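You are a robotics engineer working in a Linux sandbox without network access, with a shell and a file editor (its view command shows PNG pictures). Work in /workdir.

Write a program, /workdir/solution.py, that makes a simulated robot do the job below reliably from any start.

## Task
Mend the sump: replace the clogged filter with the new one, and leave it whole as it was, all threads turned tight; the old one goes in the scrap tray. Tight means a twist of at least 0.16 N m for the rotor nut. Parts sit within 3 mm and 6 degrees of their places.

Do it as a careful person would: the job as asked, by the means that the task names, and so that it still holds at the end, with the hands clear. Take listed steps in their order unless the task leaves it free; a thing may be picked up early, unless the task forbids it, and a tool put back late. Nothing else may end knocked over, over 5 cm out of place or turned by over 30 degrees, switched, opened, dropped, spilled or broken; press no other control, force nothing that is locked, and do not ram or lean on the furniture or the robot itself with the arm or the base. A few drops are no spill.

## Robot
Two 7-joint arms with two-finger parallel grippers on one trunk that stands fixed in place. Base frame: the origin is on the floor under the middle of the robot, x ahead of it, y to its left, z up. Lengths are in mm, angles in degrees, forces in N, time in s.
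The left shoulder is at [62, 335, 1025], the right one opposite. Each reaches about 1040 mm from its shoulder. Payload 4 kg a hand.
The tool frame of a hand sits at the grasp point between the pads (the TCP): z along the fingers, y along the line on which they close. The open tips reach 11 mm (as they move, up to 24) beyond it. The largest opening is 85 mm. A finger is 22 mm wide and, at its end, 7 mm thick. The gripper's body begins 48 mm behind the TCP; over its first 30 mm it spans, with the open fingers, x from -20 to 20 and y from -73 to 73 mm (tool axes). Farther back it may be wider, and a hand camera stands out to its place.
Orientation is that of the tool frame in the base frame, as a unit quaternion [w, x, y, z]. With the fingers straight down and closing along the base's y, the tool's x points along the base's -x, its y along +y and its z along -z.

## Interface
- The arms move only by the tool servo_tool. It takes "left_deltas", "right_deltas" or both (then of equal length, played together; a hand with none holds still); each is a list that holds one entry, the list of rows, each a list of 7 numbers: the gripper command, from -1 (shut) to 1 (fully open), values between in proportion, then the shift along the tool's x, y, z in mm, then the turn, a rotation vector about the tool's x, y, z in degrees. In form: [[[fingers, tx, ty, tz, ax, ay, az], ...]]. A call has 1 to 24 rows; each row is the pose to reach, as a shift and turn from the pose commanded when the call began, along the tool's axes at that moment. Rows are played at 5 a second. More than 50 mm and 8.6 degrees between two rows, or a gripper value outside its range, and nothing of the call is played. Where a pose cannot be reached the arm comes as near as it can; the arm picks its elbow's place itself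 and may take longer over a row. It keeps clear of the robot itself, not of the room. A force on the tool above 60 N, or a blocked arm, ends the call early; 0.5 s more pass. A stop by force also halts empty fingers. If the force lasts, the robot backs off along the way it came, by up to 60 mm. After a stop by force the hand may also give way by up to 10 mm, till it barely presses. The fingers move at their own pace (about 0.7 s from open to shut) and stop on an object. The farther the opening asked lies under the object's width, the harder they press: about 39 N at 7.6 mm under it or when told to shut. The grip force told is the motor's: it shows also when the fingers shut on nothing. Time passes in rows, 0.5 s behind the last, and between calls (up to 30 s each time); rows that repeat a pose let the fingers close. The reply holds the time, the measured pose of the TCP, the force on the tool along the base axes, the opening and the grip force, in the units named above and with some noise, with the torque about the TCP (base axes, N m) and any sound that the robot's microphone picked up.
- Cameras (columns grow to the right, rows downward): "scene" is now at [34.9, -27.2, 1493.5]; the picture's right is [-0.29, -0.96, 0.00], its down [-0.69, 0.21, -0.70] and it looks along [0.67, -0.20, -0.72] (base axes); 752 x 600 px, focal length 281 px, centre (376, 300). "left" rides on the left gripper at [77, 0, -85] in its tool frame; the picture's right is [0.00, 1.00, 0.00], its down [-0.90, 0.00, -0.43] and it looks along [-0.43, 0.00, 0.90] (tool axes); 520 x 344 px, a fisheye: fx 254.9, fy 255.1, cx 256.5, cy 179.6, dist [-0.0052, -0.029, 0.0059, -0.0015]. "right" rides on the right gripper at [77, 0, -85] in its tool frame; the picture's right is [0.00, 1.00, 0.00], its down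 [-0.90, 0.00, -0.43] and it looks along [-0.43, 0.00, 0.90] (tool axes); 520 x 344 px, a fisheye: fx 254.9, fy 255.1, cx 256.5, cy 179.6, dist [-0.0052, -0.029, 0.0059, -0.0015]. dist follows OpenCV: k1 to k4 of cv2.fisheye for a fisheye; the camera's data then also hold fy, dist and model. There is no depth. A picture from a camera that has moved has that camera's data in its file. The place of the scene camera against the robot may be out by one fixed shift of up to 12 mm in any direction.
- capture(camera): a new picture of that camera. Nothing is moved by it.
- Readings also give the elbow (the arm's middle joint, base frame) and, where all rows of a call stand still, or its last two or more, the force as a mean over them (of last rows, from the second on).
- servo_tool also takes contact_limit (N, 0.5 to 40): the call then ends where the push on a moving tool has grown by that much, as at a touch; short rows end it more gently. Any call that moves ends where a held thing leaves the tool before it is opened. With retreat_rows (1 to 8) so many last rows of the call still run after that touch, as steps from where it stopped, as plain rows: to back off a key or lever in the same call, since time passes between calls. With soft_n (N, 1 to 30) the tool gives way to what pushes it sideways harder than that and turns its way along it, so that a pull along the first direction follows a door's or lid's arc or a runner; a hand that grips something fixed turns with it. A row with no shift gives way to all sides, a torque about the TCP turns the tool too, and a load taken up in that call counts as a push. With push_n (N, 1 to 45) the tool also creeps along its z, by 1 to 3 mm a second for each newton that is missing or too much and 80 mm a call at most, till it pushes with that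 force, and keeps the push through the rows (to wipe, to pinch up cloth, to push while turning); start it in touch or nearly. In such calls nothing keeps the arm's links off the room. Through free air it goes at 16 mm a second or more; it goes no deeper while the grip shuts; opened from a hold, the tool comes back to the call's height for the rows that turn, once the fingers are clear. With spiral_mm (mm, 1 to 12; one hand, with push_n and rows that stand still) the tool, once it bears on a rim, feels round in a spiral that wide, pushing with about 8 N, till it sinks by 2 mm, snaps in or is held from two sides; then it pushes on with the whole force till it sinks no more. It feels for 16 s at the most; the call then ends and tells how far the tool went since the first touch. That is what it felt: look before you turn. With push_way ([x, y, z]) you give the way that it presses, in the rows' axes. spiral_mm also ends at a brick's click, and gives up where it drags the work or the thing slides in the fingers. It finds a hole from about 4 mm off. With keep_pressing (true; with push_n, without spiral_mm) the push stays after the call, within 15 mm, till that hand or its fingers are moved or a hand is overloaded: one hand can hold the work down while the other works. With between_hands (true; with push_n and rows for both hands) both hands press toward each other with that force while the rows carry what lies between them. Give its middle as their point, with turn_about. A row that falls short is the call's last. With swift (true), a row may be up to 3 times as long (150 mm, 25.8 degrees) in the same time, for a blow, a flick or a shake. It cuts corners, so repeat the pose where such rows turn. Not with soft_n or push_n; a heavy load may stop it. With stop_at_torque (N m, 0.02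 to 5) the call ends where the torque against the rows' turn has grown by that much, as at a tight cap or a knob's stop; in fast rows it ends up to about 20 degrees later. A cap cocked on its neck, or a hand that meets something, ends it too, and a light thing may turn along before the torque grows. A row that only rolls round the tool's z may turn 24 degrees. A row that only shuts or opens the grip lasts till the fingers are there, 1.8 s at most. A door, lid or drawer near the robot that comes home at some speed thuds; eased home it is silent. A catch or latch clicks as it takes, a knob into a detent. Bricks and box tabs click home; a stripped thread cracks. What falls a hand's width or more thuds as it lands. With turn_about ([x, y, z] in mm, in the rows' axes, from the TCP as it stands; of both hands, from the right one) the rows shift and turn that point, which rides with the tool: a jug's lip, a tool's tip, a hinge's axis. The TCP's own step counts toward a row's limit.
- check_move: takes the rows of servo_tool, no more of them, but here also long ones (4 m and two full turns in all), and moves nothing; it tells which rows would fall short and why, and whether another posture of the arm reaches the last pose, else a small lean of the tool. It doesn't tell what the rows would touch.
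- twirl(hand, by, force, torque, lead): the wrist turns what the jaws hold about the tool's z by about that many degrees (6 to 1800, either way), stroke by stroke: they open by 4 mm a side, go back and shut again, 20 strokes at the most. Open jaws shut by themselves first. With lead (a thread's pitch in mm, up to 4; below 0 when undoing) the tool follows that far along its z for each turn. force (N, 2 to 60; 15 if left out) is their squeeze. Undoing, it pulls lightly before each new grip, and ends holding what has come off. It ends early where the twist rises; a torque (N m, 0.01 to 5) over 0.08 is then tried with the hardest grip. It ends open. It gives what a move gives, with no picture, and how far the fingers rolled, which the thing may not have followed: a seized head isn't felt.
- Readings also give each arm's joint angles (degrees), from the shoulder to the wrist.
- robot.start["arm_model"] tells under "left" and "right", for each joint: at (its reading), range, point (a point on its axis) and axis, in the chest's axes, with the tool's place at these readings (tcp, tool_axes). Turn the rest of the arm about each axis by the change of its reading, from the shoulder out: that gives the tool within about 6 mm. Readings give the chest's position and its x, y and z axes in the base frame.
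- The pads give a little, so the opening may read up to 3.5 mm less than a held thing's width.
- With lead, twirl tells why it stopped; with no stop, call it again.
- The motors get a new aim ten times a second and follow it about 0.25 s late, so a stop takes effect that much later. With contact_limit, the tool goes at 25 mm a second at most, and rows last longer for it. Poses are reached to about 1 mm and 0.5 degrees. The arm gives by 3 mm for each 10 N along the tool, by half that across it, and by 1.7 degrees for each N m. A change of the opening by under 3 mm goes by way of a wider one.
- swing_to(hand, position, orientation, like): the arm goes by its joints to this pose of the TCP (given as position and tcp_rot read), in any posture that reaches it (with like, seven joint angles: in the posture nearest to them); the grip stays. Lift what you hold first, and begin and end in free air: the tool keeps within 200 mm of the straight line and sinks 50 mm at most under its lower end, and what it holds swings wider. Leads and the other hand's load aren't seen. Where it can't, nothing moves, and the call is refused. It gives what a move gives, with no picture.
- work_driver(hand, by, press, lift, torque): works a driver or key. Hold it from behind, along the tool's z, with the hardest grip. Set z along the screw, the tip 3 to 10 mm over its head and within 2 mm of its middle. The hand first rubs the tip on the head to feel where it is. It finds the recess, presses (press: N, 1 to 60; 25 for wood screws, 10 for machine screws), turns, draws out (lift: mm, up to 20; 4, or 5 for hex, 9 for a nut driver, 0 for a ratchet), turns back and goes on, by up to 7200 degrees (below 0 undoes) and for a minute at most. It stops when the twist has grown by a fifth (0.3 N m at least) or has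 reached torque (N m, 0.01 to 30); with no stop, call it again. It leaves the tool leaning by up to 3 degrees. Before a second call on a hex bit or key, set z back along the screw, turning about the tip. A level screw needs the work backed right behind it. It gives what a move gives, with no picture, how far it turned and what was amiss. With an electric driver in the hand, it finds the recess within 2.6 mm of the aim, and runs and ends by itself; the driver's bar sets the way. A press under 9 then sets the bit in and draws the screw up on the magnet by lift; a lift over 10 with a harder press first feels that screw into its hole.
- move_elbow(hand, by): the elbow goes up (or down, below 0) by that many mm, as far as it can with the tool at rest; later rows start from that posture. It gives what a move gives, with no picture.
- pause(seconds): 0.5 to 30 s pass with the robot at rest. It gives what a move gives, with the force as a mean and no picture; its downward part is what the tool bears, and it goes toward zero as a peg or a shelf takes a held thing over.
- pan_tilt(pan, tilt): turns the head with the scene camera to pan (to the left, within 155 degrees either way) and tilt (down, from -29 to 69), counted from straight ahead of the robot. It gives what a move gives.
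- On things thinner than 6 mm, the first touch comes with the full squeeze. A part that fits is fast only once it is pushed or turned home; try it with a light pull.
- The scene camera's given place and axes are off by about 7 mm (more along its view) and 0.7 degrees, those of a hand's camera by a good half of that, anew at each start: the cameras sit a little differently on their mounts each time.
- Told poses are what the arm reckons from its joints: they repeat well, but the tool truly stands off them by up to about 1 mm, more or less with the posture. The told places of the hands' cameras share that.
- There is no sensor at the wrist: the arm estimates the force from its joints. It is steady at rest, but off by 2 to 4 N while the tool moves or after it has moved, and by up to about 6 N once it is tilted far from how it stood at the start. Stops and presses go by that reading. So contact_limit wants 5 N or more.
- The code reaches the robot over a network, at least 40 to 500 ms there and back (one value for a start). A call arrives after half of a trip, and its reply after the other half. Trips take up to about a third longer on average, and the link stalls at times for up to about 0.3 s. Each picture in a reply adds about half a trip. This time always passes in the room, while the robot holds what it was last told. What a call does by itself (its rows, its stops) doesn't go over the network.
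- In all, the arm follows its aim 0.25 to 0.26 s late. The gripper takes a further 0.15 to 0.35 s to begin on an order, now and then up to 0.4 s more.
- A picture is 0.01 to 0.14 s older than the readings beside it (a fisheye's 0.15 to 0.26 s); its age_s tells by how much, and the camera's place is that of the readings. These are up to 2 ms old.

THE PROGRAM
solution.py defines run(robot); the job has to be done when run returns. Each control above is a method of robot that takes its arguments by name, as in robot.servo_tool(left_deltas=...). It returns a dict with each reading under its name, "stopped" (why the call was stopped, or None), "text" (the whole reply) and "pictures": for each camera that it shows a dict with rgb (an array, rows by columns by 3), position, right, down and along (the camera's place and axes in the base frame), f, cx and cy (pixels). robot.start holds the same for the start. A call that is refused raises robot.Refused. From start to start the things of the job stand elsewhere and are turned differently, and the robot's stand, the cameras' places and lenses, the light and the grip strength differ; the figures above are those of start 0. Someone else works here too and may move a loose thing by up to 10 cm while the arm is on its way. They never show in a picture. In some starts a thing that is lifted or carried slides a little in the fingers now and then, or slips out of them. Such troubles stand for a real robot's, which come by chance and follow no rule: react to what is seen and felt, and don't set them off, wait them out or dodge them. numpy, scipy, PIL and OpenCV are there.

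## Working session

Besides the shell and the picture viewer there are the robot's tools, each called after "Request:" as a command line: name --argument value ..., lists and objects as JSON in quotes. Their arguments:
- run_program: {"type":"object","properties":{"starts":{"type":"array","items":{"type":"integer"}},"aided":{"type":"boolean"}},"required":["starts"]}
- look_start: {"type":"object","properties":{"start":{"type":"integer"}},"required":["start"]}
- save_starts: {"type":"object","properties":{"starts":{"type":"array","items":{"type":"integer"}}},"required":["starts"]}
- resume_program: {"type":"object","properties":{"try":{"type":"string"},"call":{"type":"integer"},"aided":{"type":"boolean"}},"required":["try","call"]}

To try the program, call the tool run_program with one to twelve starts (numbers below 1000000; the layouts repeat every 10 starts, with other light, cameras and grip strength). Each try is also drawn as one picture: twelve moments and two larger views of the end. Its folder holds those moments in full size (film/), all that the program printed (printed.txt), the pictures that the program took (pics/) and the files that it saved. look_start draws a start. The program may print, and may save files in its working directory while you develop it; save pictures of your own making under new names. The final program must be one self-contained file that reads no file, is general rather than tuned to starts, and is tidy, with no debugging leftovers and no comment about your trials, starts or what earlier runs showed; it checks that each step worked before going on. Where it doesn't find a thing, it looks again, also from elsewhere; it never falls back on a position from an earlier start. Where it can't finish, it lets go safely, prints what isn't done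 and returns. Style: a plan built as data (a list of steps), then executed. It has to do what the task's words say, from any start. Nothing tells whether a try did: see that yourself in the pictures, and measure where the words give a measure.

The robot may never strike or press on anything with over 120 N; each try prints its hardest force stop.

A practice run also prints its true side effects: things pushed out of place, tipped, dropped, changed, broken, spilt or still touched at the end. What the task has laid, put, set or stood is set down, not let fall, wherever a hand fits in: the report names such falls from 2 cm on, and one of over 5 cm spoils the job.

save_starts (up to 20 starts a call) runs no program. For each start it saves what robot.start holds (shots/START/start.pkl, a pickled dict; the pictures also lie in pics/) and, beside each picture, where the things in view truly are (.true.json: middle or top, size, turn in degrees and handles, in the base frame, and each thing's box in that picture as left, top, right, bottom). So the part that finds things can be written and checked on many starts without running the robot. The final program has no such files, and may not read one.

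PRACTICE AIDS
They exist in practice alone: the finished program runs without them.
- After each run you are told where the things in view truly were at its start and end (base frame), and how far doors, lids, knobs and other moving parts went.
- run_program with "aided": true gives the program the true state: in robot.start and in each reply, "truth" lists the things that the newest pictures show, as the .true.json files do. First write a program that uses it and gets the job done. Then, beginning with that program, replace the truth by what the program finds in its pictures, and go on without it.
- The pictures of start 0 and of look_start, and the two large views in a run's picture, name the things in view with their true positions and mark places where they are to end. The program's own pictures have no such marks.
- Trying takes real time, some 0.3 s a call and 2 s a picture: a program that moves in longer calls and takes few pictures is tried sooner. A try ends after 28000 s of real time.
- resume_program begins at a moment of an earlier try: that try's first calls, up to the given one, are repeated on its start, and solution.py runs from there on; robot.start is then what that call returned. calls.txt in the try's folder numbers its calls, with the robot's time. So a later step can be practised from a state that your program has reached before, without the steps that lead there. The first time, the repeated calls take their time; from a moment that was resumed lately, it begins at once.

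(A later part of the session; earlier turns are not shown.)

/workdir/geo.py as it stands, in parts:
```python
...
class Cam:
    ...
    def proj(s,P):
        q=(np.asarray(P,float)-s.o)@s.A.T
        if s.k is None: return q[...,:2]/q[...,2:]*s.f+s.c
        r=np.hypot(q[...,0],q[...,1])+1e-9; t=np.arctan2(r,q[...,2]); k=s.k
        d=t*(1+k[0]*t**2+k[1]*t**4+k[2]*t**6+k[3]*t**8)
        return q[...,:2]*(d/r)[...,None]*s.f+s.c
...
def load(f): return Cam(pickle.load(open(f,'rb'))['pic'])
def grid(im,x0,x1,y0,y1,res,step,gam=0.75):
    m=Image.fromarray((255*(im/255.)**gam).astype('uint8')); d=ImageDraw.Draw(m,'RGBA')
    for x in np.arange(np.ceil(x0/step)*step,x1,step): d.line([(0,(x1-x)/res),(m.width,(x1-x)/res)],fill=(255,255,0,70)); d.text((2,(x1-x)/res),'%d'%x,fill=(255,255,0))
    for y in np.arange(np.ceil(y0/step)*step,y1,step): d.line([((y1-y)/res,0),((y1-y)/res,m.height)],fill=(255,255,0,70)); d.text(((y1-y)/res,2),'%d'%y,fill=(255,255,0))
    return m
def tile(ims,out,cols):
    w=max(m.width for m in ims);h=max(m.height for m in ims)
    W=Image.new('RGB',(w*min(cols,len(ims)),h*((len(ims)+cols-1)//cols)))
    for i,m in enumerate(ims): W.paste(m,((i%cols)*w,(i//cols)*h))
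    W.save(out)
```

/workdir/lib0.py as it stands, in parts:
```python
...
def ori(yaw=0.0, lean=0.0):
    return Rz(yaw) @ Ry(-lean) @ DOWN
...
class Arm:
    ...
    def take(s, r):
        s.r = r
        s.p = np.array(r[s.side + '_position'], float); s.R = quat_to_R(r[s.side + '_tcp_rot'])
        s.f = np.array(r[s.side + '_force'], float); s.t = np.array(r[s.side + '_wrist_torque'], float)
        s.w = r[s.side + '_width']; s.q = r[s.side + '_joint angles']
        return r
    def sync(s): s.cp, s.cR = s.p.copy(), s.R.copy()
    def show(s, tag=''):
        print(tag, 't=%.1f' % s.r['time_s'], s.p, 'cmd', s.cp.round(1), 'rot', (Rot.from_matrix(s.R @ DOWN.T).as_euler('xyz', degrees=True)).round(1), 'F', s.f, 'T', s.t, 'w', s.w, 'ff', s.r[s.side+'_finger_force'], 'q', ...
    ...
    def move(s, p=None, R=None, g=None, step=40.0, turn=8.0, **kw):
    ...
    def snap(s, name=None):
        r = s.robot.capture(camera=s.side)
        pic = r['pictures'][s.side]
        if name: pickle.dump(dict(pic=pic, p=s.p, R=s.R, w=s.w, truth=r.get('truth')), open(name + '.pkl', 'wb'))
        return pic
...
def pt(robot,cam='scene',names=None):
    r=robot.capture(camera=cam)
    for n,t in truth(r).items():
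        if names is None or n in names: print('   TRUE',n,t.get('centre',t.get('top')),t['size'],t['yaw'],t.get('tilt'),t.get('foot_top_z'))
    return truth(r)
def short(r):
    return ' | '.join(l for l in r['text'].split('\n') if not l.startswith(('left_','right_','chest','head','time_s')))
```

View /workdir/v/a.png

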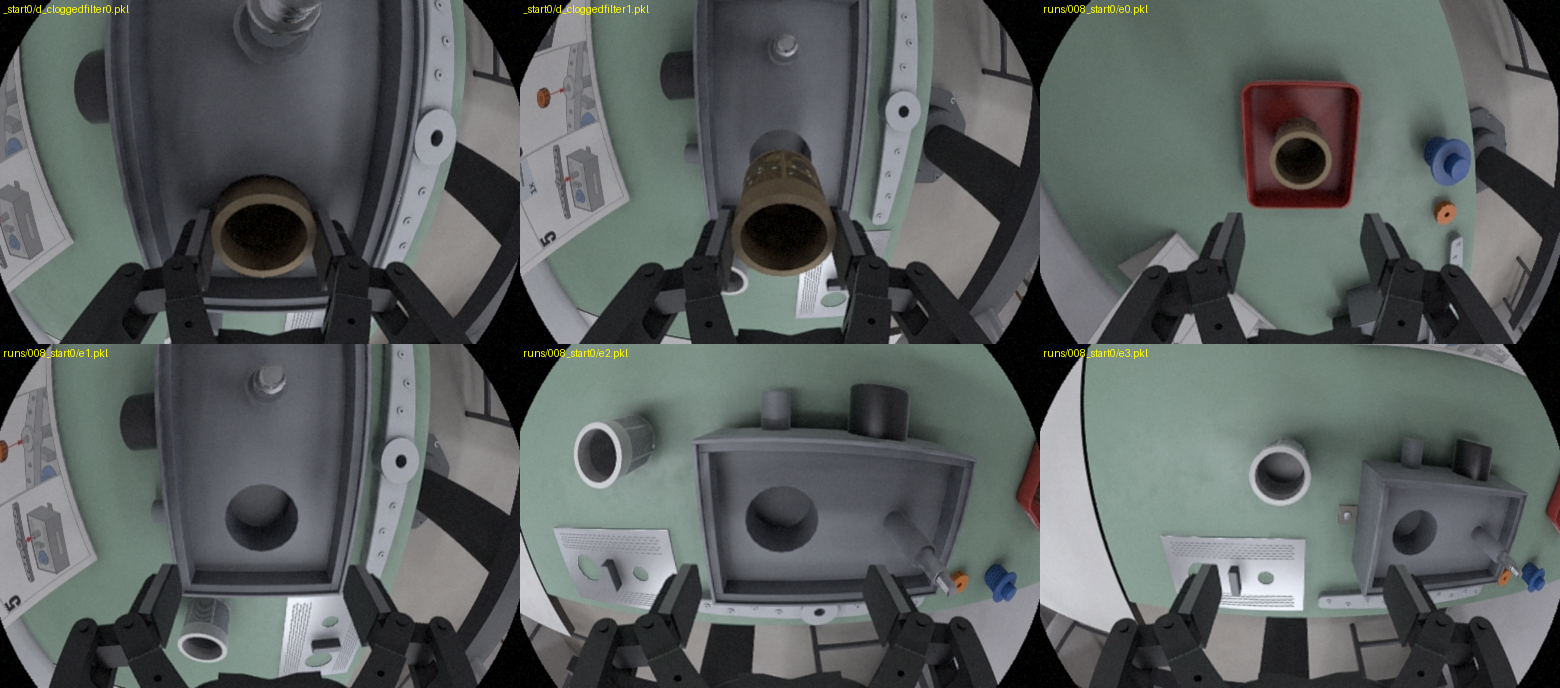

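```bash
cd /workdir; python3 - <<'E'
import pickle
for s in range(20):
    st=pickle.load(open(f'shots/{s}/start.pkl','rb'))
    print(s,st['right_joint angles'],st['left_joint angles'],st['right_tcp_rot'],st['pictures']['right']['f'],st['pictures']['right']['cx'],st['pictures']['right']['cy'],st['pictures']['left']['f'])
E
cat > e1.py <<'E'
def run(robot):
    L,A=Arm(robot,'left'),Arm(robot,'right')
    A.move(A.cp+[0,0,20],step=10); A.move([668,-250,925],ori(-40)); A.move([668,-250,925],ori(180)); A.show(); pt(robot,'right',['rotor nut'])
    A.move([668,-250,890],step=2,contact_limit=5); A.show('nut on'); pt(robot,'right',['rotor nut'])
    for i in range(6):
        r=A.take(robot.twirl(hand='right',by=720 if i else 360,force=30,lead=1.25,torque=0.25)); A.sync(); A.show('twirl'); print(short(r)); pt(robot,'right',['rotor nut','spray rotor'])
        if r['stopped']: break
    A.snap('b3')
E
cat lib0.py e1.py > solution.py
```

```text
0 [27.1, 18.0, 62.8, 77.1, -16.0, 94.3, -146.7] [22.7, 37.2, -19.5, 43.0, 11.9, 101.2, 143.9] [0.0, 0.0, 1.0, 0.0] 254.9 256.5 179.6 254.9
1 [116.9, -39.2, 75.7, 95.3, 37.9, 94.7, 138.5] [22.9, 35.7, -15.4, 44.5, 9.1, 100.6, 146.1] [0.001, 0.001, 1.0, 0.001] 254.9 256.5 179.6 254.9
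2 [-39.6, 27.8, -73.9, 82.3, 26.6, 89.4, 147.5] [33.8, 26.5, -5.2, 54.5, 2.3, 99.1, 141.9] [0.0, 0.0, 1.0, 0.0] 254.9 256.5 179.6 254.9
3 [-46.8, 20.7, -87.4, 83.4, 20.8, 95.1, 141.6] [25.5, 37.2, -13.3, 45.9, 8.1, 97.5, 144.8] [0.001, 0.0, 1.0, 0.001] 254.9 256.5 179.6 254.9
4 [117.9, -34.9, 75.6, 85.7, 34.6, 101.6, 142.7] [34.2, 27.2, -5.4, 52.1, 2.5, 100.7, 141.4] [0.002, 0.0, 1.0, 0.0] 254.9 256.5 179.6 254.9
5 [-18.1, -0.4, -3.3, 84.6, 0.0, 95.8, -165.2] [39.9, 30.8, 2.0, 42.2, -1.1, 107.1, 141.5] [0.0, 0.0, 1.0, 0.0] 254.9 256.5 179.6 254.9
6 [110.2, -25.6, 67.5, 90.1, 23.9, 99.3, 139.2] [33.4, 41.8, -4.2, 38.9, 2.8, 99.4, 143.9] [0.001, 0.0, 1.0, 0.0] 254.9 256.5 179.6 254.9
7 [126.5, -29.8, 72.1, 83.6, 29.2, 104.2, 130.8] [3.1, 20.1, -36.6, 77.4, 11.8, 86.4, 141.3] [0.0, 0.002, 1.0, 0.001] 254.9 256.5 179.6 254.9
8 [-51.7, 32.1, -91.3, 82.4, 32.4, 97.1, 144.7] [27.4, 38.4, -12.1, 47.8, 7.6, 94.2, 143.7] [0.0, 0.0, 1.0, 0.0] 254.9 256.5 179.6 254.9
9 [-52.7, 29.1, -86.7, 84.2, 29.1, 93.3, 148.3] [42.1, 30.5, 6.5, 44.6, -3.4, 105.0, 142.6] [0.001, 0.0, 1.0, 0.001] 254.9 256.5 179.6 254.9
10 [-49.5, 30.7, -86.6, 83.6, 30.7, 93.7, 145.6] [25.8, 37.6, -13.6, 48.3, 8.3, 94.9, 144.0] [0.0, 0.0, 1.0, 0.0] 254.9 256.5 179.6 254.9
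11 [117.0, -30.6, 81.6, 86.2, 30.5, 97.5, 147.7] [20.1, 22.4, -19.7, 70.1, 7.4, 88.7, 141.4] [0.0, 0.0, 1.0, 0.0] 254.9 256.5 179.6 254.9
12 [121.8, -40.6, 77.1, 93.8, 39.5, 95.4, 135.8] [12.4, 19.2, -23.9, 77.4, 7.7, 84.9, 144.2] [0.0, 0.001, 1.0, 0.0] 254.9 256.5 179.6 254.9
13 [-42.4, 30.1, -79.7, 82.6, 29.6, 91.2, 144.9] [32.4, 13.0, -10.1, 69.4, 2.3, 97.7, 138.1] [0.0, 0.0, 1.0, 0.0] 254.9 256.5 179.6 254.9
14 [-52.0, 31.4, -85.3, 91.4, 31.4, 86.3, 145.3] [33.4, 41.2, -1.7, 36.0, 1.2, 102.8, 145.6] [0.0, 0.0, 1.0, 0.0] 254.9 256.5 179.6 254.9
15 [14.2, 21.3, 52.3, 82.5, -16.8, 84.2, -142.2] [40.4, 31.5, 0.8, 43.8, -0.4, 104.7, 140.0] [0.001, 0.0, 1.0, 0.0] 254.9 256.5 179.6 254.9
16 [104.4, -31.9, 71.7, 89.2, 30.6, 100.2, 150.3] [27.6, 39.0, -12.3, 40.5, 7.9, 101.1, 144.3] [0.0, 0.0, 1.0, 0.0] 254.9 256.5 179.6 254.9
17 [114.5, -29.7, 79.9, 84.4, 29.7, 99.6, 149.6] [13.7, 21.0, -24.8, 76.2, 8.7, 84.8, 142.1] [0.002, -0.001, 1.0, 0.0] 254.9 256.5 179.6 254.9
18 [115.9, -30.6, 80.7, 86.2, 30.5, 98.0, 147.9] [34.1, 25.1, -1.4, 51.6, 0.6, 103.3, 144.8] [0.0, 0.001, 1.0, 0.0] 254.9 256.5 179.6 254.9
19 [67.1, 13.2, 95.0, 85.0, -13.4, 96.0, -153.4] [31.2, 40.7, -7.4, 39.3, 4.9, 100.2, 144.0] [0.001, -0.001, 1.0, 0.001] 254.9 256.5 179.6 254.9
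```

Request:
resume_program --try "004_start0" --call 16 --aided true

```text
start 0: the program ran to its end; ended at 448 s after 15 calls; force stops 0; side effects: none; picture: runs/009_start0/film.png
truly, at the start (base frame, mm): filter middle [727.0, -19.0, 771.0], turned 126.0 degrees; flat strainer middle [668.0, -205.0, 819.0], turned -90.0 degrees; blue basket middle [668.0, -160.0, 802.0], turned -90.0 degrees; spray rotor middle [668.0, -250.0, 853.0], turned -90.0 degrees; rotor nut middle [668.0, -250.0, 874.0], turned -90.0 degrees; scrap tray top [709.0, -558.0, 744.0], turned -113.0 degrees
truly, at the end (base frame, mm): filter middle [727.0, -19.0, 771.0], turned 126.0 degrees; flat strainer middle [668.0, -205.0, 819.0], turned -90.0 degrees; blue basket middle [668.0, -160.0, 802.0], turned -90.0 degrees; spray rotor middle [668.0, -250.0, 853.0], turned -90.0 degrees; rotor nut middle [668.0, -250.0, 874.0], turned 95.0 degrees; scrap tray top [709.0, -558.0, 744.0], turned -113.0 degrees; leaflet middle [983.0, -284.0, 873.0], turned -82.0 degrees; scrap tray middle [709.0, -558.0, 757.0], turned -113.0 degrees
 t=241.5 [ 667.9 -249.2  926. ] cmd [ 668. -250.  925.] rot [-1.000e-01  0.000e+00 -1.797e+02] F [ 1.2 -0.3  0.1] T [-0.05  0.17 -0.19] w 32.0 ff 38.9 q [8.4, 47.0, 2.3, 57.0, -1.8, 76.0, -6.0] 
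   TRUE rotor nut [668.0, -249.0, 904.0] [32.0, 32.0, 17.0] 93.0 1 [895.0, 913.0]
nut on t=245.4 [ 667.8 -249.8  902.2] cmd [ 667.8 -249.8  902.2] rot [-1.000e-01  0.000e+00 -1.797e+02] F [-0.1 -1.4  1.5] T [ 0.21  0.   -0.09] w 32.0 ff 39.1 q [8.4, 48.0, 2.3, 59.3, -1.8, 72.6, -6.0] STOP:stopped in row 15 (right hand): the force on the tool changed by as much as was asked; the commanded pose now lies on the row's line, as far along as the tool got
   TRUE rotor nut [668.0, -250.0, 881.0] [32.0, 32.0, 17.0] 93.0 0 [873.0, 890.0]
twirl t=278.9 [ 667.8 -249.9  901.5] cmd [ 667.8 -249.9  901.5] rot [  0.5   0.  179.9] F [ 0.1 -0.3 -0.6] T [ 0.03  0.19 -0.25] w 47.6 ff 0.0 q [8.1, 48.2, 1.0, 59.3, -0.3, 72.6, -7.4] 
fingers rolled: 360.0 | strokes: 4
   TRUE spray rotor [668.0, -250.0, 853.0] [280.0, 42.0, 22.0] -90.0 0 [842.0, 864.0]
   TRUE rotor nut [668.0, -250.0, 880.0] [32.0, 32.0, 17.0] 94.0 0 [871.0, 888.0]
twirl t=342.1 [ 667.9 -249.6  899.7] cmd [ 667.9 -249.6  899.7] rot [  0.9   0.2 179.8] F [-1.1 -0.9  2.3] T [ 0.3   0.05 -0.14] w 47.6 ff 0.1 q [7.9, 48.2, 0.0, 59.7, 1.0, 72.1, -8.4] 
fingers rolled: 720.0 | strokes: 6
   TRUE spray rotor [668.0, -250.0, 853.0] [280.0, 42.0, 22.0] -90.0 0 [842.0, 864.0]
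   TRUE rotor nut [668.0, -250.0, 877.0] [32.0, 32.0, 17.0] 97.0 0 [869.0, 886.0]
twirl t=406.6 [ 667.9 -249.6  897.9] cmd [ 667.9 -249.6  897.9] rot [  0.9   0.  179.5] F [ 0.  -0.1  1.5] T [ 0.13  0.2  -0.13] w 47.6 ff 0.1 q [7.7, 48.4, -0.5, 59.5, 1.4, 72.2, -8.9] 
fingers rolled: 720.0 | strokes: 6
   TRUE spray rotor [668.0, -250.0, 853.0] [280.0, 42.0, 22.0] -90.0 0 [842.0, 864.0]
   TRUE rotor nut [668.0, -250.0, 875.0] [32.0, 32.0, 17.0] 112.0 0 [866.0, 883.0]
twirl t=447.8 [ 667.7 -249.4  896.1] cmd [ 667.7 -249.4  896.1] rot [  1.    0.6 163.5] F [-0.1 -1.4  1.1] T [ 0.28  0.17 -0.13] w 44.7 ff 0.0 q [9.6, 48.2, 3.4, 60.2, -1.4, 71.5, -23.4] STOP:the twist at the wrist rose to the torque asked for
fingers rolled: 363.0 | strokes: 5 | stopped: the twist at the wrist rose to the torque asked for
   TRUE spray rotor [668.0, -250.0, 853.0] [280.0, 42.0, 22.0] -90.0 0 [842.0, 864.0]
   TRUE rotor nut [668.0, -250.0, 874.0] [32.0, 32.0, 17.0] 95.0 0 [865.0, 882.0]
```

```bash
cd /workdir; cut -c1-330 runs/009_start0/printed.txt | head -12
```

```text
 t=241.5 [ 667.9 -249.2  926. ] cmd [ 668. -250.  925.] rot [-1.000e-01  0.000e+00 -1.797e+02] F [ 1.2 -0.3  0.1] T [-0.05  0.17 -0.19] w 32.0 ff 38.9 q [8.4, 47.0, 2.3, 57.0, -1.8, 76.0, -6.0] 
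   TRUE rotor nut [668.0, -249.0, 904.0] [32.0, 32.0, 17.0] 93.0 1 [895.0, 913.0]
nut on t=245.4 [ 667.8 -249.8  902.2] cmd [ 667.8 -249.8  902.2] rot [-1.000e-01  0.000e+00 -1.797e+02] F [-0.1 -1.4  1.5] T [ 0.21  0.   -0.09] w 32.0 ff 39.1 q [8.4, 48.0, 2.3, 59.3, -1.8, 72.6, -6.0] STOP:stopped in row 15 (right hand): the force on the tool changed by as much as was asked; the commanded pose now lies on the 
   TRUE rotor nut [668.0, -250.0, 881.0] [32.0, 32.0, 17.0] 93.0 0 [873.0, 890.0]
twirl t=278.9 [ 667.8 -249.9  901.5] cmd [ 667.8 -249.9  901.5] rot [  0.5   0.  179.9] F [ 0.1 -0.3 -0.6] T [ 0.03  0.19 -0.25] w 47.6 ff 0.0 q [8.1, 48.2, 1.0, 59.3, -0.3, 72.6, -7.4] 
fingers rolled: 360.0 | strokes: 4
   TRUE spray rotor [668.0, -250.0, 853.0] [280.0, 42.0, 22.0] -90.0 0 [842.0, 864.0]
   TRUE rotor nut [668.0, -250.0, 880.0] [32.0, 32.0, 17.0] 94.0 0 [871.0, 888.0]
twirl t=342.1 [ 667.9 -249.6  899.7] cmd [ 667.9 -249.6  899.7] rot [  0.9   0.2 179.8] F [-1.1 -0.9  2.3] T [ 0.3   0.05 -0.14] w 47.6 ff 0.1 q [7.9, 48.2, 0.0, 59.7, 1.0, 72.1, -8.4] 
fingers rolled: 720.0 | strokes: 6
   TRUE spray rotor [668.0, -250.0, 853.0] [280.0, 42.0, 22.0] -90.0 0 [842.0, 864.0]
   TRUE rotor nut [668.0, -250.0, 877.0] [32.0, 32.0, 17.0] 97.0 0 [869.0, 886.0]
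```

```bash
cd /workdir; tail -3 runs/009_start0/calls.txt; cat > e1.py <<'E'
def run(robot):
    L,A=Arm(robot,'left'),Arm(robot,'right')
    for tq in (0.25,0.35,0.45,0.6,0.8,1.0):
        r=A.take(robot.twirl(hand='right',by=90,force=30,lead=1.25,torque=tq)); A.sync(); print(tq,A.p,A.t,short(r)); pt(robot,'right',['rotor nut'])
        if 'crack' in r['text']: break
E
cat lib0.py e1.py > solution.py
```

```text
29 447.8 s twirl
30 447.9 s capture
31 448.1 s capture
```

Request:
resume_program --try "009_start0" --call 30 --aided true

```text
start 0: the program ran to its end; ended at 524 s after 12 calls; force stops 0; side effects: none; picture: runs/010_start0/film.png
truly, at the start (base frame, mm): filter middle [727.0, -19.0, 771.0], turned 126.0 degrees; flat strainer middle [668.0, -205.0, 819.0], turned -90.0 degrees; blue basket middle [668.0, -160.0, 802.0], turned -90.0 degrees; spray rotor middle [668.0, -250.0, 853.0], turned -90.0 degrees; rotor nut middle [668.0, -250.0, 874.0], turned -90.0 degrees; scrap tray top [709.0, -558.0, 744.0], turned -113.0 degrees
truly, at the end (base frame, mm): filter middle [727.0, -19.0, 771.0], turned 126.0 degrees; flat strainer middle [668.0, -205.0, 819.0], turned -90.0 degrees; blue basket middle [668.0, -160.0, 802.0], turned -90.0 degrees; spray rotor middle [668.0, -250.0, 853.0], turned -90.0 degrees; rotor nut middle [668.0, -250.0, 874.0], turned 93.0 degrees; scrap tray top [709.0, -558.0, 744.0], turned -113.0 degrees; leaflet middle [983.0, -284.0, 873.0], turned -82.0 degrees; scrap tray middle [709.0, -558.0, 757.0], turned -113.0 degrees
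0.25 [ 667.7 -249.5  896.5] [ 0.1  -0.35 -0.21] fingers rolled: 1.0 | strokes: 2 | stopped: the twist at the wrist rose to the torque asked for
   TRUE rotor nut [668.0, -250.0, 874.0] [32.0, 32.0, 17.0] 93.0 0 [865.0, 882.0]
0.35 [ 667.7 -249.5  896.7] [ 0.39  0.04 -0.18] fingers rolled: 1.0 | strokes: 2 | stopped: the twist at the wrist rose to the torque asked for
   TRUE rotor nut [668.0, -250.0, 874.0] [32.0, 32.0, 17.0] 93.0 0 [865.0, 882.0]
0.45 [ 667.4 -249.5  896.9] [ 0.05  0.02 -0.28] fingers rolled: 1.0 | strokes: 2 | stopped: the twist at the wrist rose to the torque asked for
   TRUE rotor nut [668.0, -250.0, 874.0] [32.0, 32.0, 17.0] 93.0 0 [865.0, 882.0]
0.6 [ 667.4 -249.5  896.9] [ 0.07  0.21 -0.06] fingers rolled: 1.0 | strokes: 2 | stopped: the twist at the wrist rose to the torque asked for
   TRUE rotor nut [668.0, -250.0, 874.0] [32.0, 32.0, 17.0] 93.0 0 [865.0, 882.0]
0.8 [ 668.4 -249.5  897. ] [ 0.29 -0.06 -0.01] fingers rolled: 90.0 | strokes: 2
   TRUE rotor nut [668.0, -250.0, 874.0] [32.0, 32.0, 17.0] 93.0 0 [865.0, 882.0]
1.0 [ 668.3 -249.3  896.9] [ 0.25 -0.08 -0.19] fingers rolled: 90.0 | strokes: 2
   TRUE rotor nut [668.0, -250.0, 874.0] [32.0, 32.0, 17.0] 93.0 0 [865.0, 882.0]
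```

```bash
cd /workdir; python3 - <<'E'
from geo import *
import glob
# colours across starts, hand cameras + scene
for s in range(20):
    st=pickle.load(open(f'shots/{s}/start.pkl','rb'))
    out=[]
    for cam in ('scene','right','left'):
        c=Cam(st['pictures'][cam]); im=cv2.GaussianBlur(c.rgb.astype('float32'),(0,0),1)+4
        a=np.log(im[...,0]/im[...,1]); b=np.log(im[...,2]/im[...,1])
        g=(-(a+b)/2>0.1)&(im[...,1]>50)&(a<0)
        n=(-(a+b)/2<0.08)&(im[...,1]>70)
        out.append('%s tab(%.2f %.2f %3d) grey(%.2f %.2f)'%(cam,np.median(a[g]),np.median(b[g]),np.median(im[...,1][g]),np.median(a[n]),np.median(b[n])))
    print(s,' | '.join(out))
E
```

```text
0 scene tab(-0.20 -0.12  96) grey(-0.01 0.03) | right tab(-0.19 -0.09  96) grey(0.01 0.03) | left tab(-0.18 -0.11  98) grey(0.02 0.01)
1 scene tab(-0.18 -0.13 113) grey(0.01 0.01) | right tab(-0.14 -0.17 102) grey(0.06 -0.07) | left tab(-0.15 -0.14 128) grey(0.05 -0.02)
2 scene tab(-0.16 -0.17 107) grey(0.04 -0.02) | right tab(-0.15 -0.15 121) grey(0.04 -0.03) | left tab(-0.20 -0.14 118) grey(0.00 -0.02)
3 scene tab(-0.17 -0.10 130) grey(0.02 0.04) | right tab(-0.21 -0.10 113) grey(-0.01 0.01) | left tab(-0.20 -0.07 149) grey(-0.00 0.04)
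4 scene tab(-0.18 -0.09 124) grey(0.01 0.05) | right tab(-0.19 -0.09 111) grey(0.01 0.02) | left tab(-0.21 -0.08 121) grey(-0.01 0.03)
5 scene tab(-0.24 -0.09 113) grey(-0.03 0.05) | right tab(-0.17 -0.12 101) grey(0.03 -0.00) | left tab(-0.20 -0.09 126) grey(0.00 0.02)
6 scene tab(-0.19 -0.16 132) grey(-0.00 -0.00) | right tab(-0.13 -0.20 119) grey(0.08 -0.08) | left tab(-0.17 -0.14 131) grey(0.03 -0.02)
7 scene tab(-0.18 -0.13 140) grey(0.01 0.01) | right tab(-0.14 -0.14 133) grey(0.05 -0.03) | left tab(-0.17 -0.08 164) grey(0.04 -0.00)
8 scene tab(-0.11 -0.21 109) grey(0.09 -0.05) | right tab(-0.12 -0.17  95) grey(0.08 -0.05) | left tab(-0.20 -0.15 119) grey(-0.00 -0.03)
9 scene tab(-0.14 -0.19 116) grey(0.05 -0.03) | right tab(-0.11 -0.22 116) grey(0.09 -0.09) | left tab(-0.15 -0.21 118) grey(0.05 -0.08)
10 scene tab(-0.13 -0.13 100) grey(0.06 0.02) | right tab(-0.15 -0.11 104) grey(0.05 0.01) | left tab(-0.10 -0.14 113) grey(0.09 -0.02)
11 scene tab(-0.16 -0.16 103) grey(0.04 -0.01) | right tab(-0.20 -0.12 104) grey(0.00 0.00) | left tab(-0.15 -0.13 119) grey(0.05 -0.01)
12 scene tab(-0.16 -0.11 142) grey(0.04 0.02) | right tab(-0.18 -0.10 137) grey(0.02 0.00) | left tab(-0.16 -0.09 136) grey(0.04 -0.01)
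13 scene tab(-0.16 -0.17 119) grey(0.04 -0.01) | right tab(-0.26 -0.10 133) grey(-0.06 0.02) | left tab(-0.19 -0.15 129) grey(0.02 -0.03)
14 scene tab(-0.11 -0.21 126) grey(0.08 -0.06) | right tab(-0.19 -0.16 124) grey(0.01 -0.07) | left tab(-0.16 -0.16 139) grey(0.03 -0.04)
15 scene tab(-0.05 -0.20 139) grey(0.14 -0.04) | right tab(-0.14 -0.14 129) grey(0.05 -0.02) | left tab(-0.09 -0.17 138) grey(0.10 -0.05)
16 scene tab(-0.16 -0.20  97) grey(0.04 -0.04) | right tab(-0.12 -0.21 113) grey(0.09 -0.09) | left tab(-0.15 -0.20 126) grey(0.05 -0.08)
17 scene tab(-0.17 -0.13 105) grey(0.03 0.02) | right tab(-0.18 -0.11 111) grey(0.02 0.00) | left tab(-0.08 -0.19 136) grey(0.13 -0.11)
18 scene tab(-0.16 -0.15 136) grey(0.02 0.00) | right tab(-0.09 -0.20 131) grey(0.10 -0.08) | left tab(-0.10 -0.17 120) grey(0.09 -0.04)
19 scene tab(-0.14 -0.11 119) grey(0.05 0.04) | right tab(-0.15 -0.11 104) grey(0.05 0.02) | left tab(-0.17 -0.09 109) grey(0.03 0.03)
```

```bash
cd /workdir; cat > meas.py <<'E'
from geo import *
from scipy.optimize import least_squares
from scipy.spatial.transform import Rotation as Rot
import glob
def tone(rgb):
    l=np.log(cv2.GaussianBlur(rgb.astype('float32'),(0,0),0.7)+15)
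    m=l.mean(-1,keepdims=True); return m/np.float32(3**.5)+ (l-m)*1.5
def ld(f):
    d=pickle.load(open(f,'rb')); c=Cam(d['pic']); c.o0,c.A0=c.o.copy(),c.A.copy(); c.T=tone(c.rgb); c.name=f; c.hp,c.hR=d['p'],d['R']; c.w=d['w']; return c
def setcal(c,x):
    c.o=c.o0+c.A0.T@x[:3]; c.A=Rot.from_rotvec(x[3:6],degrees=True).as_matrix()@c.A0
def circ(cx,cy,r,z,n=40):
    a=np.linspace(0,2*np.pi,n,endpoint=False); return np.c_[cx+r*np.cos(a),cy+r*np.sin(a),np.full(n,z)],np.c_[-np.sin(a),np.cos(a),0*a]
def rect(cx,cy,hx,hy,z,n=14):
    t=np.linspace(-.9,.9,n); o=np.ones(n)
    P=np.r_[np.c_[cx+hx*t,cy+hy*o],np.c_[cx+hx*t,cy-hy*o],np.c_[cx+hx*o,cy+hy*t],np.c_[cx-hx*o,cy+hy*t]]
    return np.c_[P,np.full(4*n,z)],np.r_[np.tile([1.,0,0],(2*n,1)),np.tile([0,1.,0],(2*n,1))]
def match(c,P,T,reach):
    uv=c.proj(P); t=c.proj(P+.3*T)-uv; n=np.c_[-t[:,1],t[:,0]]; n/=np.linalg.norm(n,axis=1,keepdims=True)
    s=np.arange(-reach-1,reach+1.01,.5); q=(uv[:,None]+n[:,None]*s[:,None]).astype('float32')
    v=cv2.remap(c.T,q[...,0],q[...,1],cv2.INTER_CUBIC); g=np.linalg.norm(v[:,2:]-v[:,:-2],axis=-1); s=s[1:-1]
    pk=(g[:,1:-1]>=g[:,2:])&(g[:,1:-1]>g[:,:-2]); sc=pk*np.minimum(g[:,1:-1],.15)*np.exp(-.5*(s[1:-1]/reach)**2*2)
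    k=sc.argmax(1)+1; i=np.arange(len(k)); a,b,d=g[i,k-1],g[i,k],g[i,k+1]
    off=s[k]+.5*np.clip(.5*(a-d)/np.minimum(a-2*b+d,-1e-6),-.5,.5)
    ok=(sc.max(1)>.015)&(uv[:,0]>5)&(uv[:,0]<515)&(uv[:,1]>5)&(uv[:,1]<339)
    return uv+n*off[:,None],n,ok*np.minimum(b/.1,1)
def solve(views,model,x0,sig,reaches=(8,6,4,3,2,2)):
    x=np.array(x0,float)
    for r in reaches:
        M=[]
        for c in views:
            setcal(c,x); P,T=model(c,x); M.append(match(c,P,T,r))
        def res(x):
            o=[]
            for c,(q,n,w) in zip(views,M):
                setcal(c,x); P,T=model(c,x); o.append(((c.proj(P)-q)*n).sum(1)*w)
            return np.concatenate(o)
        x=least_squares(lambda x:np.r_[res(x),(x-x0)/sig*.5],x,loss='cauchy',f_scale=r/5).x
    e=res(x); print('med',np.median(abs(e[e!=0])).round(2)); return x
def draw(c,P,crop=None,s=2):
    m=Image.fromarray((255*(c.rgb/255.)**.7).astype('uint8')).resize((520*s,344*s),Image.BICUBIC); d=ImageDraw.Draw(m)
    for u,v in (c.proj(P)+.5)*s: d.ellipse([u-.8,v-.8,u+.8,v+.8],fill=(255,0,0))
    return m.crop([k*s for k in crop]) if crop else m
cat=lambda L:(np.concatenate([a for a,b in L]),np.concatenate([b for a,b in L]))
E
cat > m1.py <<'E'
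from meas import *
F={'runs/003_start0/a0':'nS','runs/003_start0/a1':'nS','runs/003_start0/a8':'nS','runs/003_start0/a9':'nS','runs/003_start0/a10':'nSf','runs/005_start0/c4':'hS','runs/005_start0/c5':'hS','runs/005_start0/c6':'h','runs/005_start0/c10':'bS','runs/005_start0/c11':'b','runs/005_start0/c16':'oS','runs/005_start0/c17':'oS','runs/005_start0/c22':'o','runs/007_start0/c23':'F','runs/007_start0/c24':'F','runs/007_start0/c25':'F','runs/008_start0/e1':'w','runs/008_start0/e2':'w'}
V=[]
for f,k in F.items(): c=ld(f+'.pkl'); c.k_=k; V.append(c)
names='cx cy cz rx ry rz X Y nut_r nut_z hub_r hub_z fl_r fl_z knob_r knob_z hole_r plate_z hx hy fil_r fil_ri fil_z well_r well_z'.split()
x0=np.array([-3,0,0,0,0,0,668,-205,15.5,882,21,864,27,814,13,833,20,810.5,60,96,26,20,808,27,790.])
sig=np.array([4,4,4,1,1,1,1,1,1,.3,.3,.3,.3,2,1,.3,2,1,.3,.3,.3,2,.3,2,5.])
def model(c,x):
    d=dict(zip(names,x)); X,Y=d['X'],d['Y']; L=[]
    if 'n' in c.k_: L+=[circ(X,Y-45,d['nut_r'],d['nut_z'])]
    if 'h' in c.k_: L+=[circ(X,Y-45,d['hub_r'],d['hub_z'])]
    if 'b' in c.k_: L+=[circ(X,Y+45,d['fl_r'],d['fl_z']),circ(X,Y+45,d['knob_r'],d['knob_z'])]
    if 'o' in c.k_: L+=[circ(X,Y+45,d['hole_r'],d['plate_z'])]
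    if 'S' in c.k_: L+=[rect(X,Y,d['hx'],d['hy'],d['plate_z'])]
    if 'F' in c.k_: L+=[circ(X,Y+45,d['fil_r'],d['fil_z']),circ(X,Y+45,d['fil_ri'],d['fil_z'])]
    if 'w' in c.k_: L+=[circ(X,Y+45,d['well_r'],d['well_z'])]
    return cat(L)
x=solve(V,model,x0,sig); print({n:round(float(v),2) for n,v in zip(names,x)}); np.save('cal0.npy',x[:6])
tile([draw(V[i],model(V[i],x)[0],(110,50,410,290)) for i in (1,3,6,8,11,15)],'v/a.png',3)
E
python3 m1.py
```

```text
med 0.37
{'cx': -3.96, 'cy': 1.04, 'cz': -5.07, 'rx': 0.06, 'ry': -0.35, 'rz': 0.13, 'X': 667.53, 'Y': -204.18, 'nut_r': 16.02, 'nut_z': 881.18, 'hub_r': 20.81, 'hub_z': 864.01, 'fl_r': 26.87, 'fl_z': 814.55, 'knob_r': 13.3, 'knob_z': 837.67, 'hole_r': 20.0, 'plate_z': 811.65, 'hx': 60.03, 'hy': 96.58, 'fil_r': 26.35, 'fil_ri': 20.91, 'fil_z': 806.73, 'well_r': 26.73, 'well_z': 789.66}
```

View /workdir/v/a.png

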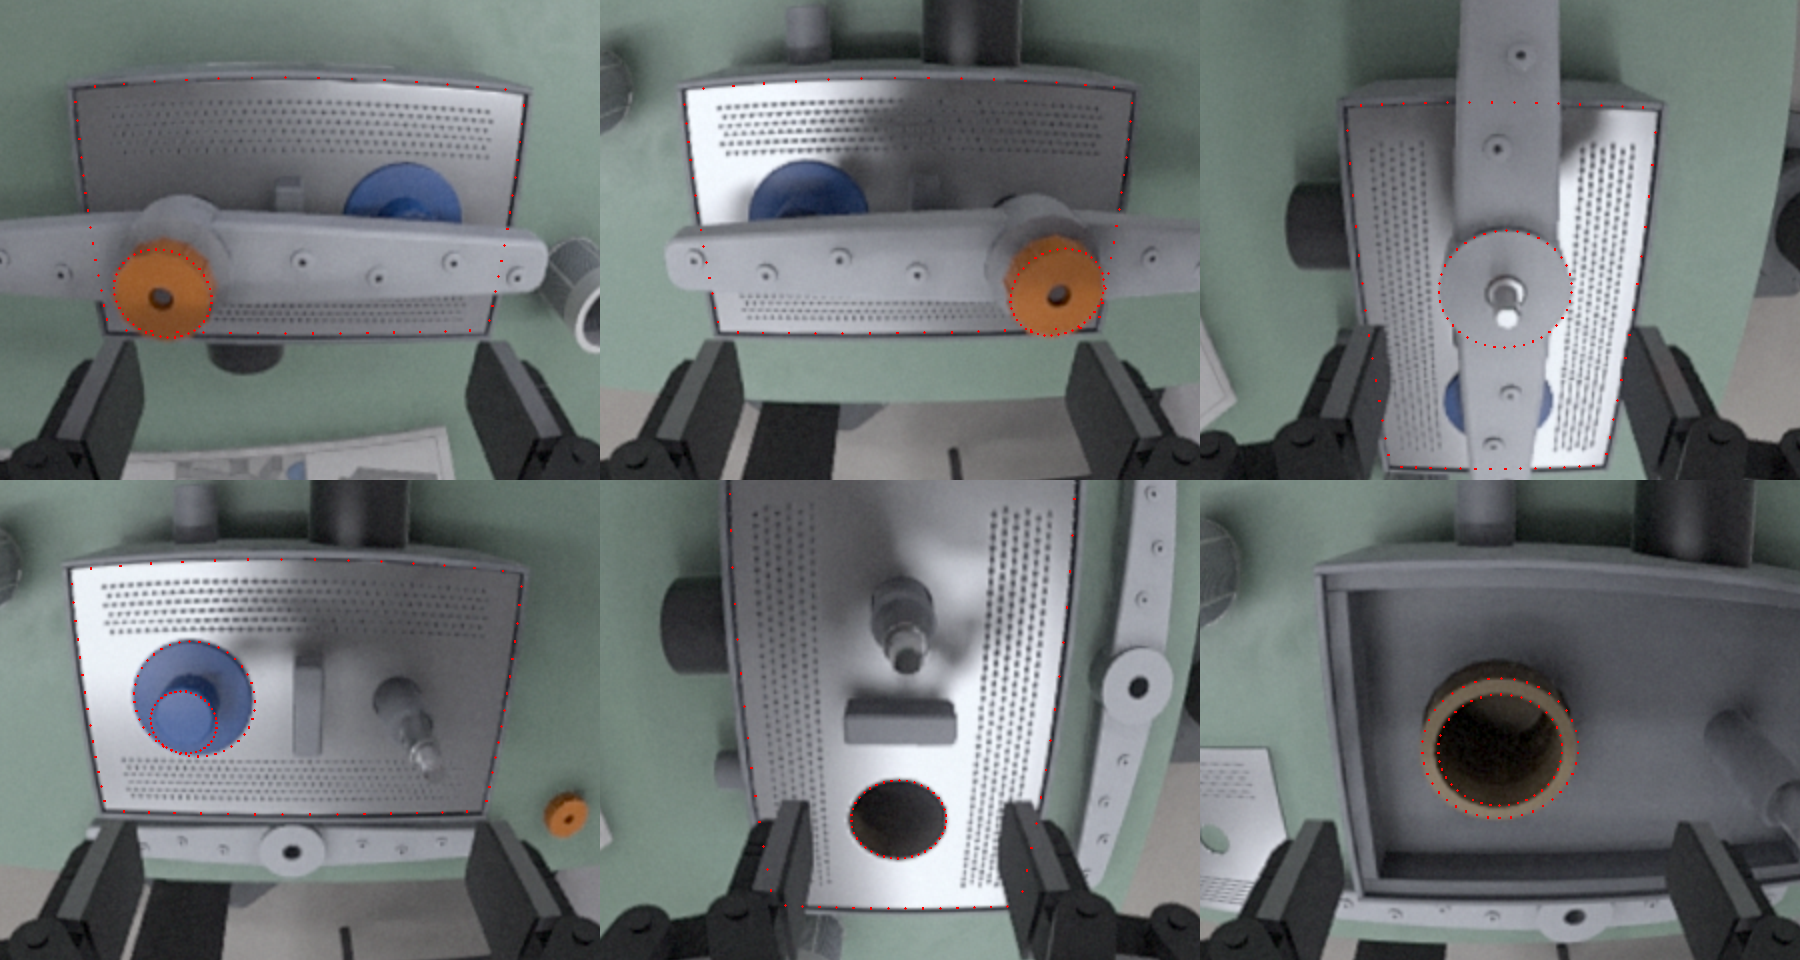

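```bash
cd /workdir; cat > m2.py <<'E'
from meas import *
cal=np.load('cal0.npy')
def L(f): c=ld('runs/'+f+'.pkl'); setcal(c,cal); return c
def plane(c,O,U,V,a0,a1,b0,b1,res,step):
    A,B=np.meshgrid(np.arange(a1,a0,-res),np.arange(b1,b0,-res),indexing='ij')
    uv=c.proj(np.array(O)+A[...,None]*np.array(U)+B[...,None]*np.array(V)).astype('float32')
    return grid(cv2.remap(c.rgb,uv[...,0],uv[...,1],cv2.INTER_CUBIC),a0,a1,b0,b1,res,step,0.65)
X,Y,Z=np.eye(3); O=np.array([667.5,-204.2,0])
W=Image.new('RGB',(1700,1250))
W.paste(plane(L('005_start0/c4'),O+[0,-45,860],X,Y,-30,30,-150,150,.18,10),(0,0))
W.paste(plane(L('007_start0/c24'),O+[0,0,813],X,Y,-75,110,-125,125,.3,10),(0,340))
W.paste(plane(L('003_start0/a6'),O+[0,0,740],Z,Y,55,150,-80,80,.19,10),(850,340))
W.paste(plane(L('003_start0/a7'),[727,-19,740],Z,np.array([-.62,.78,0]),-10,80,-40,40,.25,10),(850,860))
W.paste(plane(L('007_start0/c10'),O+[0,0,810.5],X,Y,-20,20,-65,-25,.14,5),(0,960))
W.paste(plane(L('007_start0/c19'),O+[0,0,900.5],X,Y,-20,20,-65,-25,.14,5),(300,960))
W.paste(L('008_start0/e0').rgb is not None and Image.fromarray(L('008_start0/e0').rgb).crop((370,120,440,240)).resize((224,384),Image.BICUBIC),(1200,860))
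W.paste(Image.fromarray(L('008_start0/d_cloggedfilter1').rgb).crop((200,130,330,290)).resize((260,320),Image.BICUBIC),(1430,860))
W.save('v/a.png')
E
python3 m2.py
```

```text
(no output)
```

View /workdir/v/a.png

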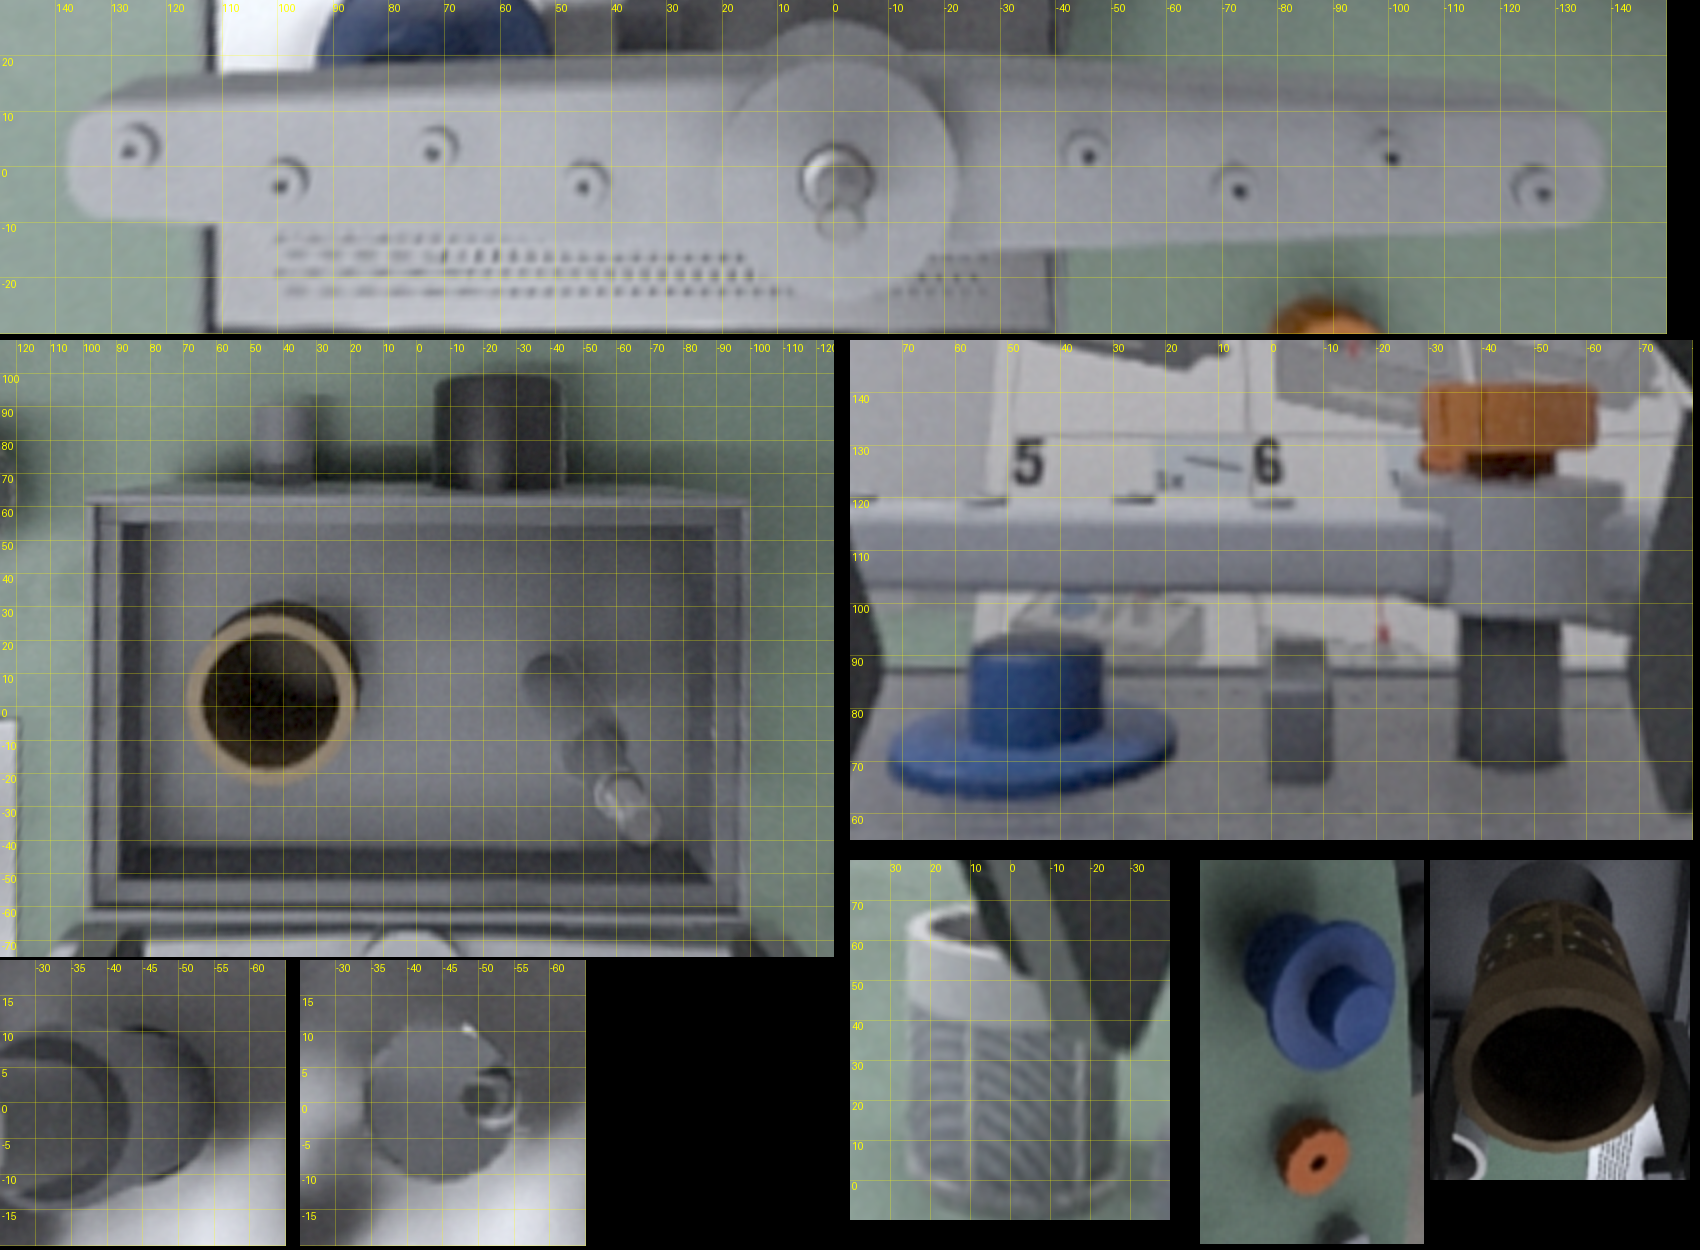

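```bash
cd /workdir; python3 - <<'E'
from meas import *
cal=np.load('cal0.npy')
def L(f): c=ld('runs/'+f+'.pkl'); setcal(c,cal); return c
def col(c,P,n):
    im=cv2.GaussianBlur(c.rgb.astype('float32'),(0,0),1.0); o=[]
    for p in P:
        u,v=c.proj(np.array(p,float)).round().astype(int); x=im[v,u]; l=np.log(x+6); o.append('%s a%.2f b%.2f'%(x.astype(int),l[0]-l[1],l[2]-l[1]))
    print(n,' | '.join(o))
c=L('003_start0/a1'); col(c,[(668,-240,882),(652,-250,876)],'nut'); col(c,[(648,-160,814)],'blue'); col(c,[(668,-320,858),(650,-250,850)],'rotor'); col(c,[(709,-558,744)],'tray'); col(c,[(604,-205,770),(640,-280,810)],'sump')
c=L('005_start0/c2'); col(c,[(560.6,-390,757),(576,-400,750)],'nut held')
c=L('005_start0/c14'); col(c,[(669,-160,903),(669,-182,883),(669,-178,860)],'basket held')
c=L('008_start0/d_cloggedfilter1'); col(c,[(668,-183,898),(668,-186,888),(668,-185,860),(668,-160,898)],'old held')
c=L('008_start0/e0'); col(c,[(709,-536,806),(709,-558,806),(709,-600,744),(709,-700,740)],'old tray')
c=L('008_start0/e2'); col(c,[(727,-42,802),(727,-19,802),(727,-44,770),(668,-205,790),(668,-160,770)],'new')
c=L('003_start0/a3'); col(c,[(930,-284,800)],'leaf')
c=L('005_start0/c12'); print(c.rgb[300,150],c.rgb[230,200],c.rgb[330,100],c.rgb[5,5], c.w)
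import json
for f in ['runs/003_start0/a0','runs/003_start0/a2','runs/003_start0/a8','runs/003_start0/a9','runs/005_start0/c10','runs/007_start0/c14']:
    c=ld(f+'.pkl'); print(c.hR.T@(c.o-c.hp),(c.A@c.hR)[2], c.o)
E
ls runs/008_start0/pics | tail -5
```

```text
nut [124  61  22] a0.65 b-0.85 | [86 49 32] a0.50 b-0.37
blue [ 46  63 107] a-0.27 b0.49
rotor [86 88 95] a-0.02 b0.08 | [84 86 95] a-0.03 b0.10
tray [88 23 22] a1.15 b-0.06
sump [71 79 80] a-0.09 b0.01 | [56 56 61] a-0.01 b0.07
nut held [39 23 17] a0.44 b-0.22 | [45 24  7] a0.54 b-0.79
basket held [63 71 94] a-0.10 b0.26 | [26 37 66] a-0.30 b0.52 | [16 25 50] a-0.33 b0.58
old held [59 51 40] a0.13 b-0.21 | [48 40 29] a0.16 b-0.26 | [46 38 29] a0.17 b-0.23 | [2 2 1] a0.02 b-0.19
old tray [93 80 63] a0.14 b-0.21 | [4 2 2] a0.15 b-0.10 | [49 11 10] a1.16 b-0.07 | [67 82 74] a-0.19 b-0.10
new [165 166 171] a-0.00 b0.03 | [24 25 27] a-0.02 b0.05 | [45 50 50] a-0.10 b-0.01 | [79 82 90] a-0.03 b0.09 | [41 43 47] a-0.03 b0.08
leaf [146 145 151] a0.00 b0.03
[49 49 53] [40 39 43] [18 21 22] [1 1 2] 45.2
[ 76.96796339   0.61373272 -83.0496595 ] [-0.42990427  0.00347148  0.90293705] [ 591.3 -203.8 1082.7]
[ 76.95916086   0.50027606 -84.05359768] [-4.29524391e-01  5.17138328e-05  9.03013092e-01] [ 498.2 -205.4  952.7]
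[ 76.91575662   0.65272545 -83.29075779] [-4.28990800e-01  3.98472052e-04  9.03297318e-01] [ 668.4 -376.5 1033.5]
[ 76.52933853  -0.77260537 -83.75322934] [-4.30144098e-01 -4.65691315e-04  9.02762044e-01] [ 745.  -200.3 1013.7]
[ 76.50061539  -0.43353846 -83.46153538] [-4.29489211e-01  6.96403636e-04  9.03096364e-01] [ 746.2 -204.9 1012.8]
[ 76.41755565   0.33403598 -83.39175984] [-4.31481897e-01  7.04839347e-04  9.02093368e-01] [ 668.5 -281.6  960.3]
200_right.png
202_right.json
202_right.png
203_right.json
203_right.png
```

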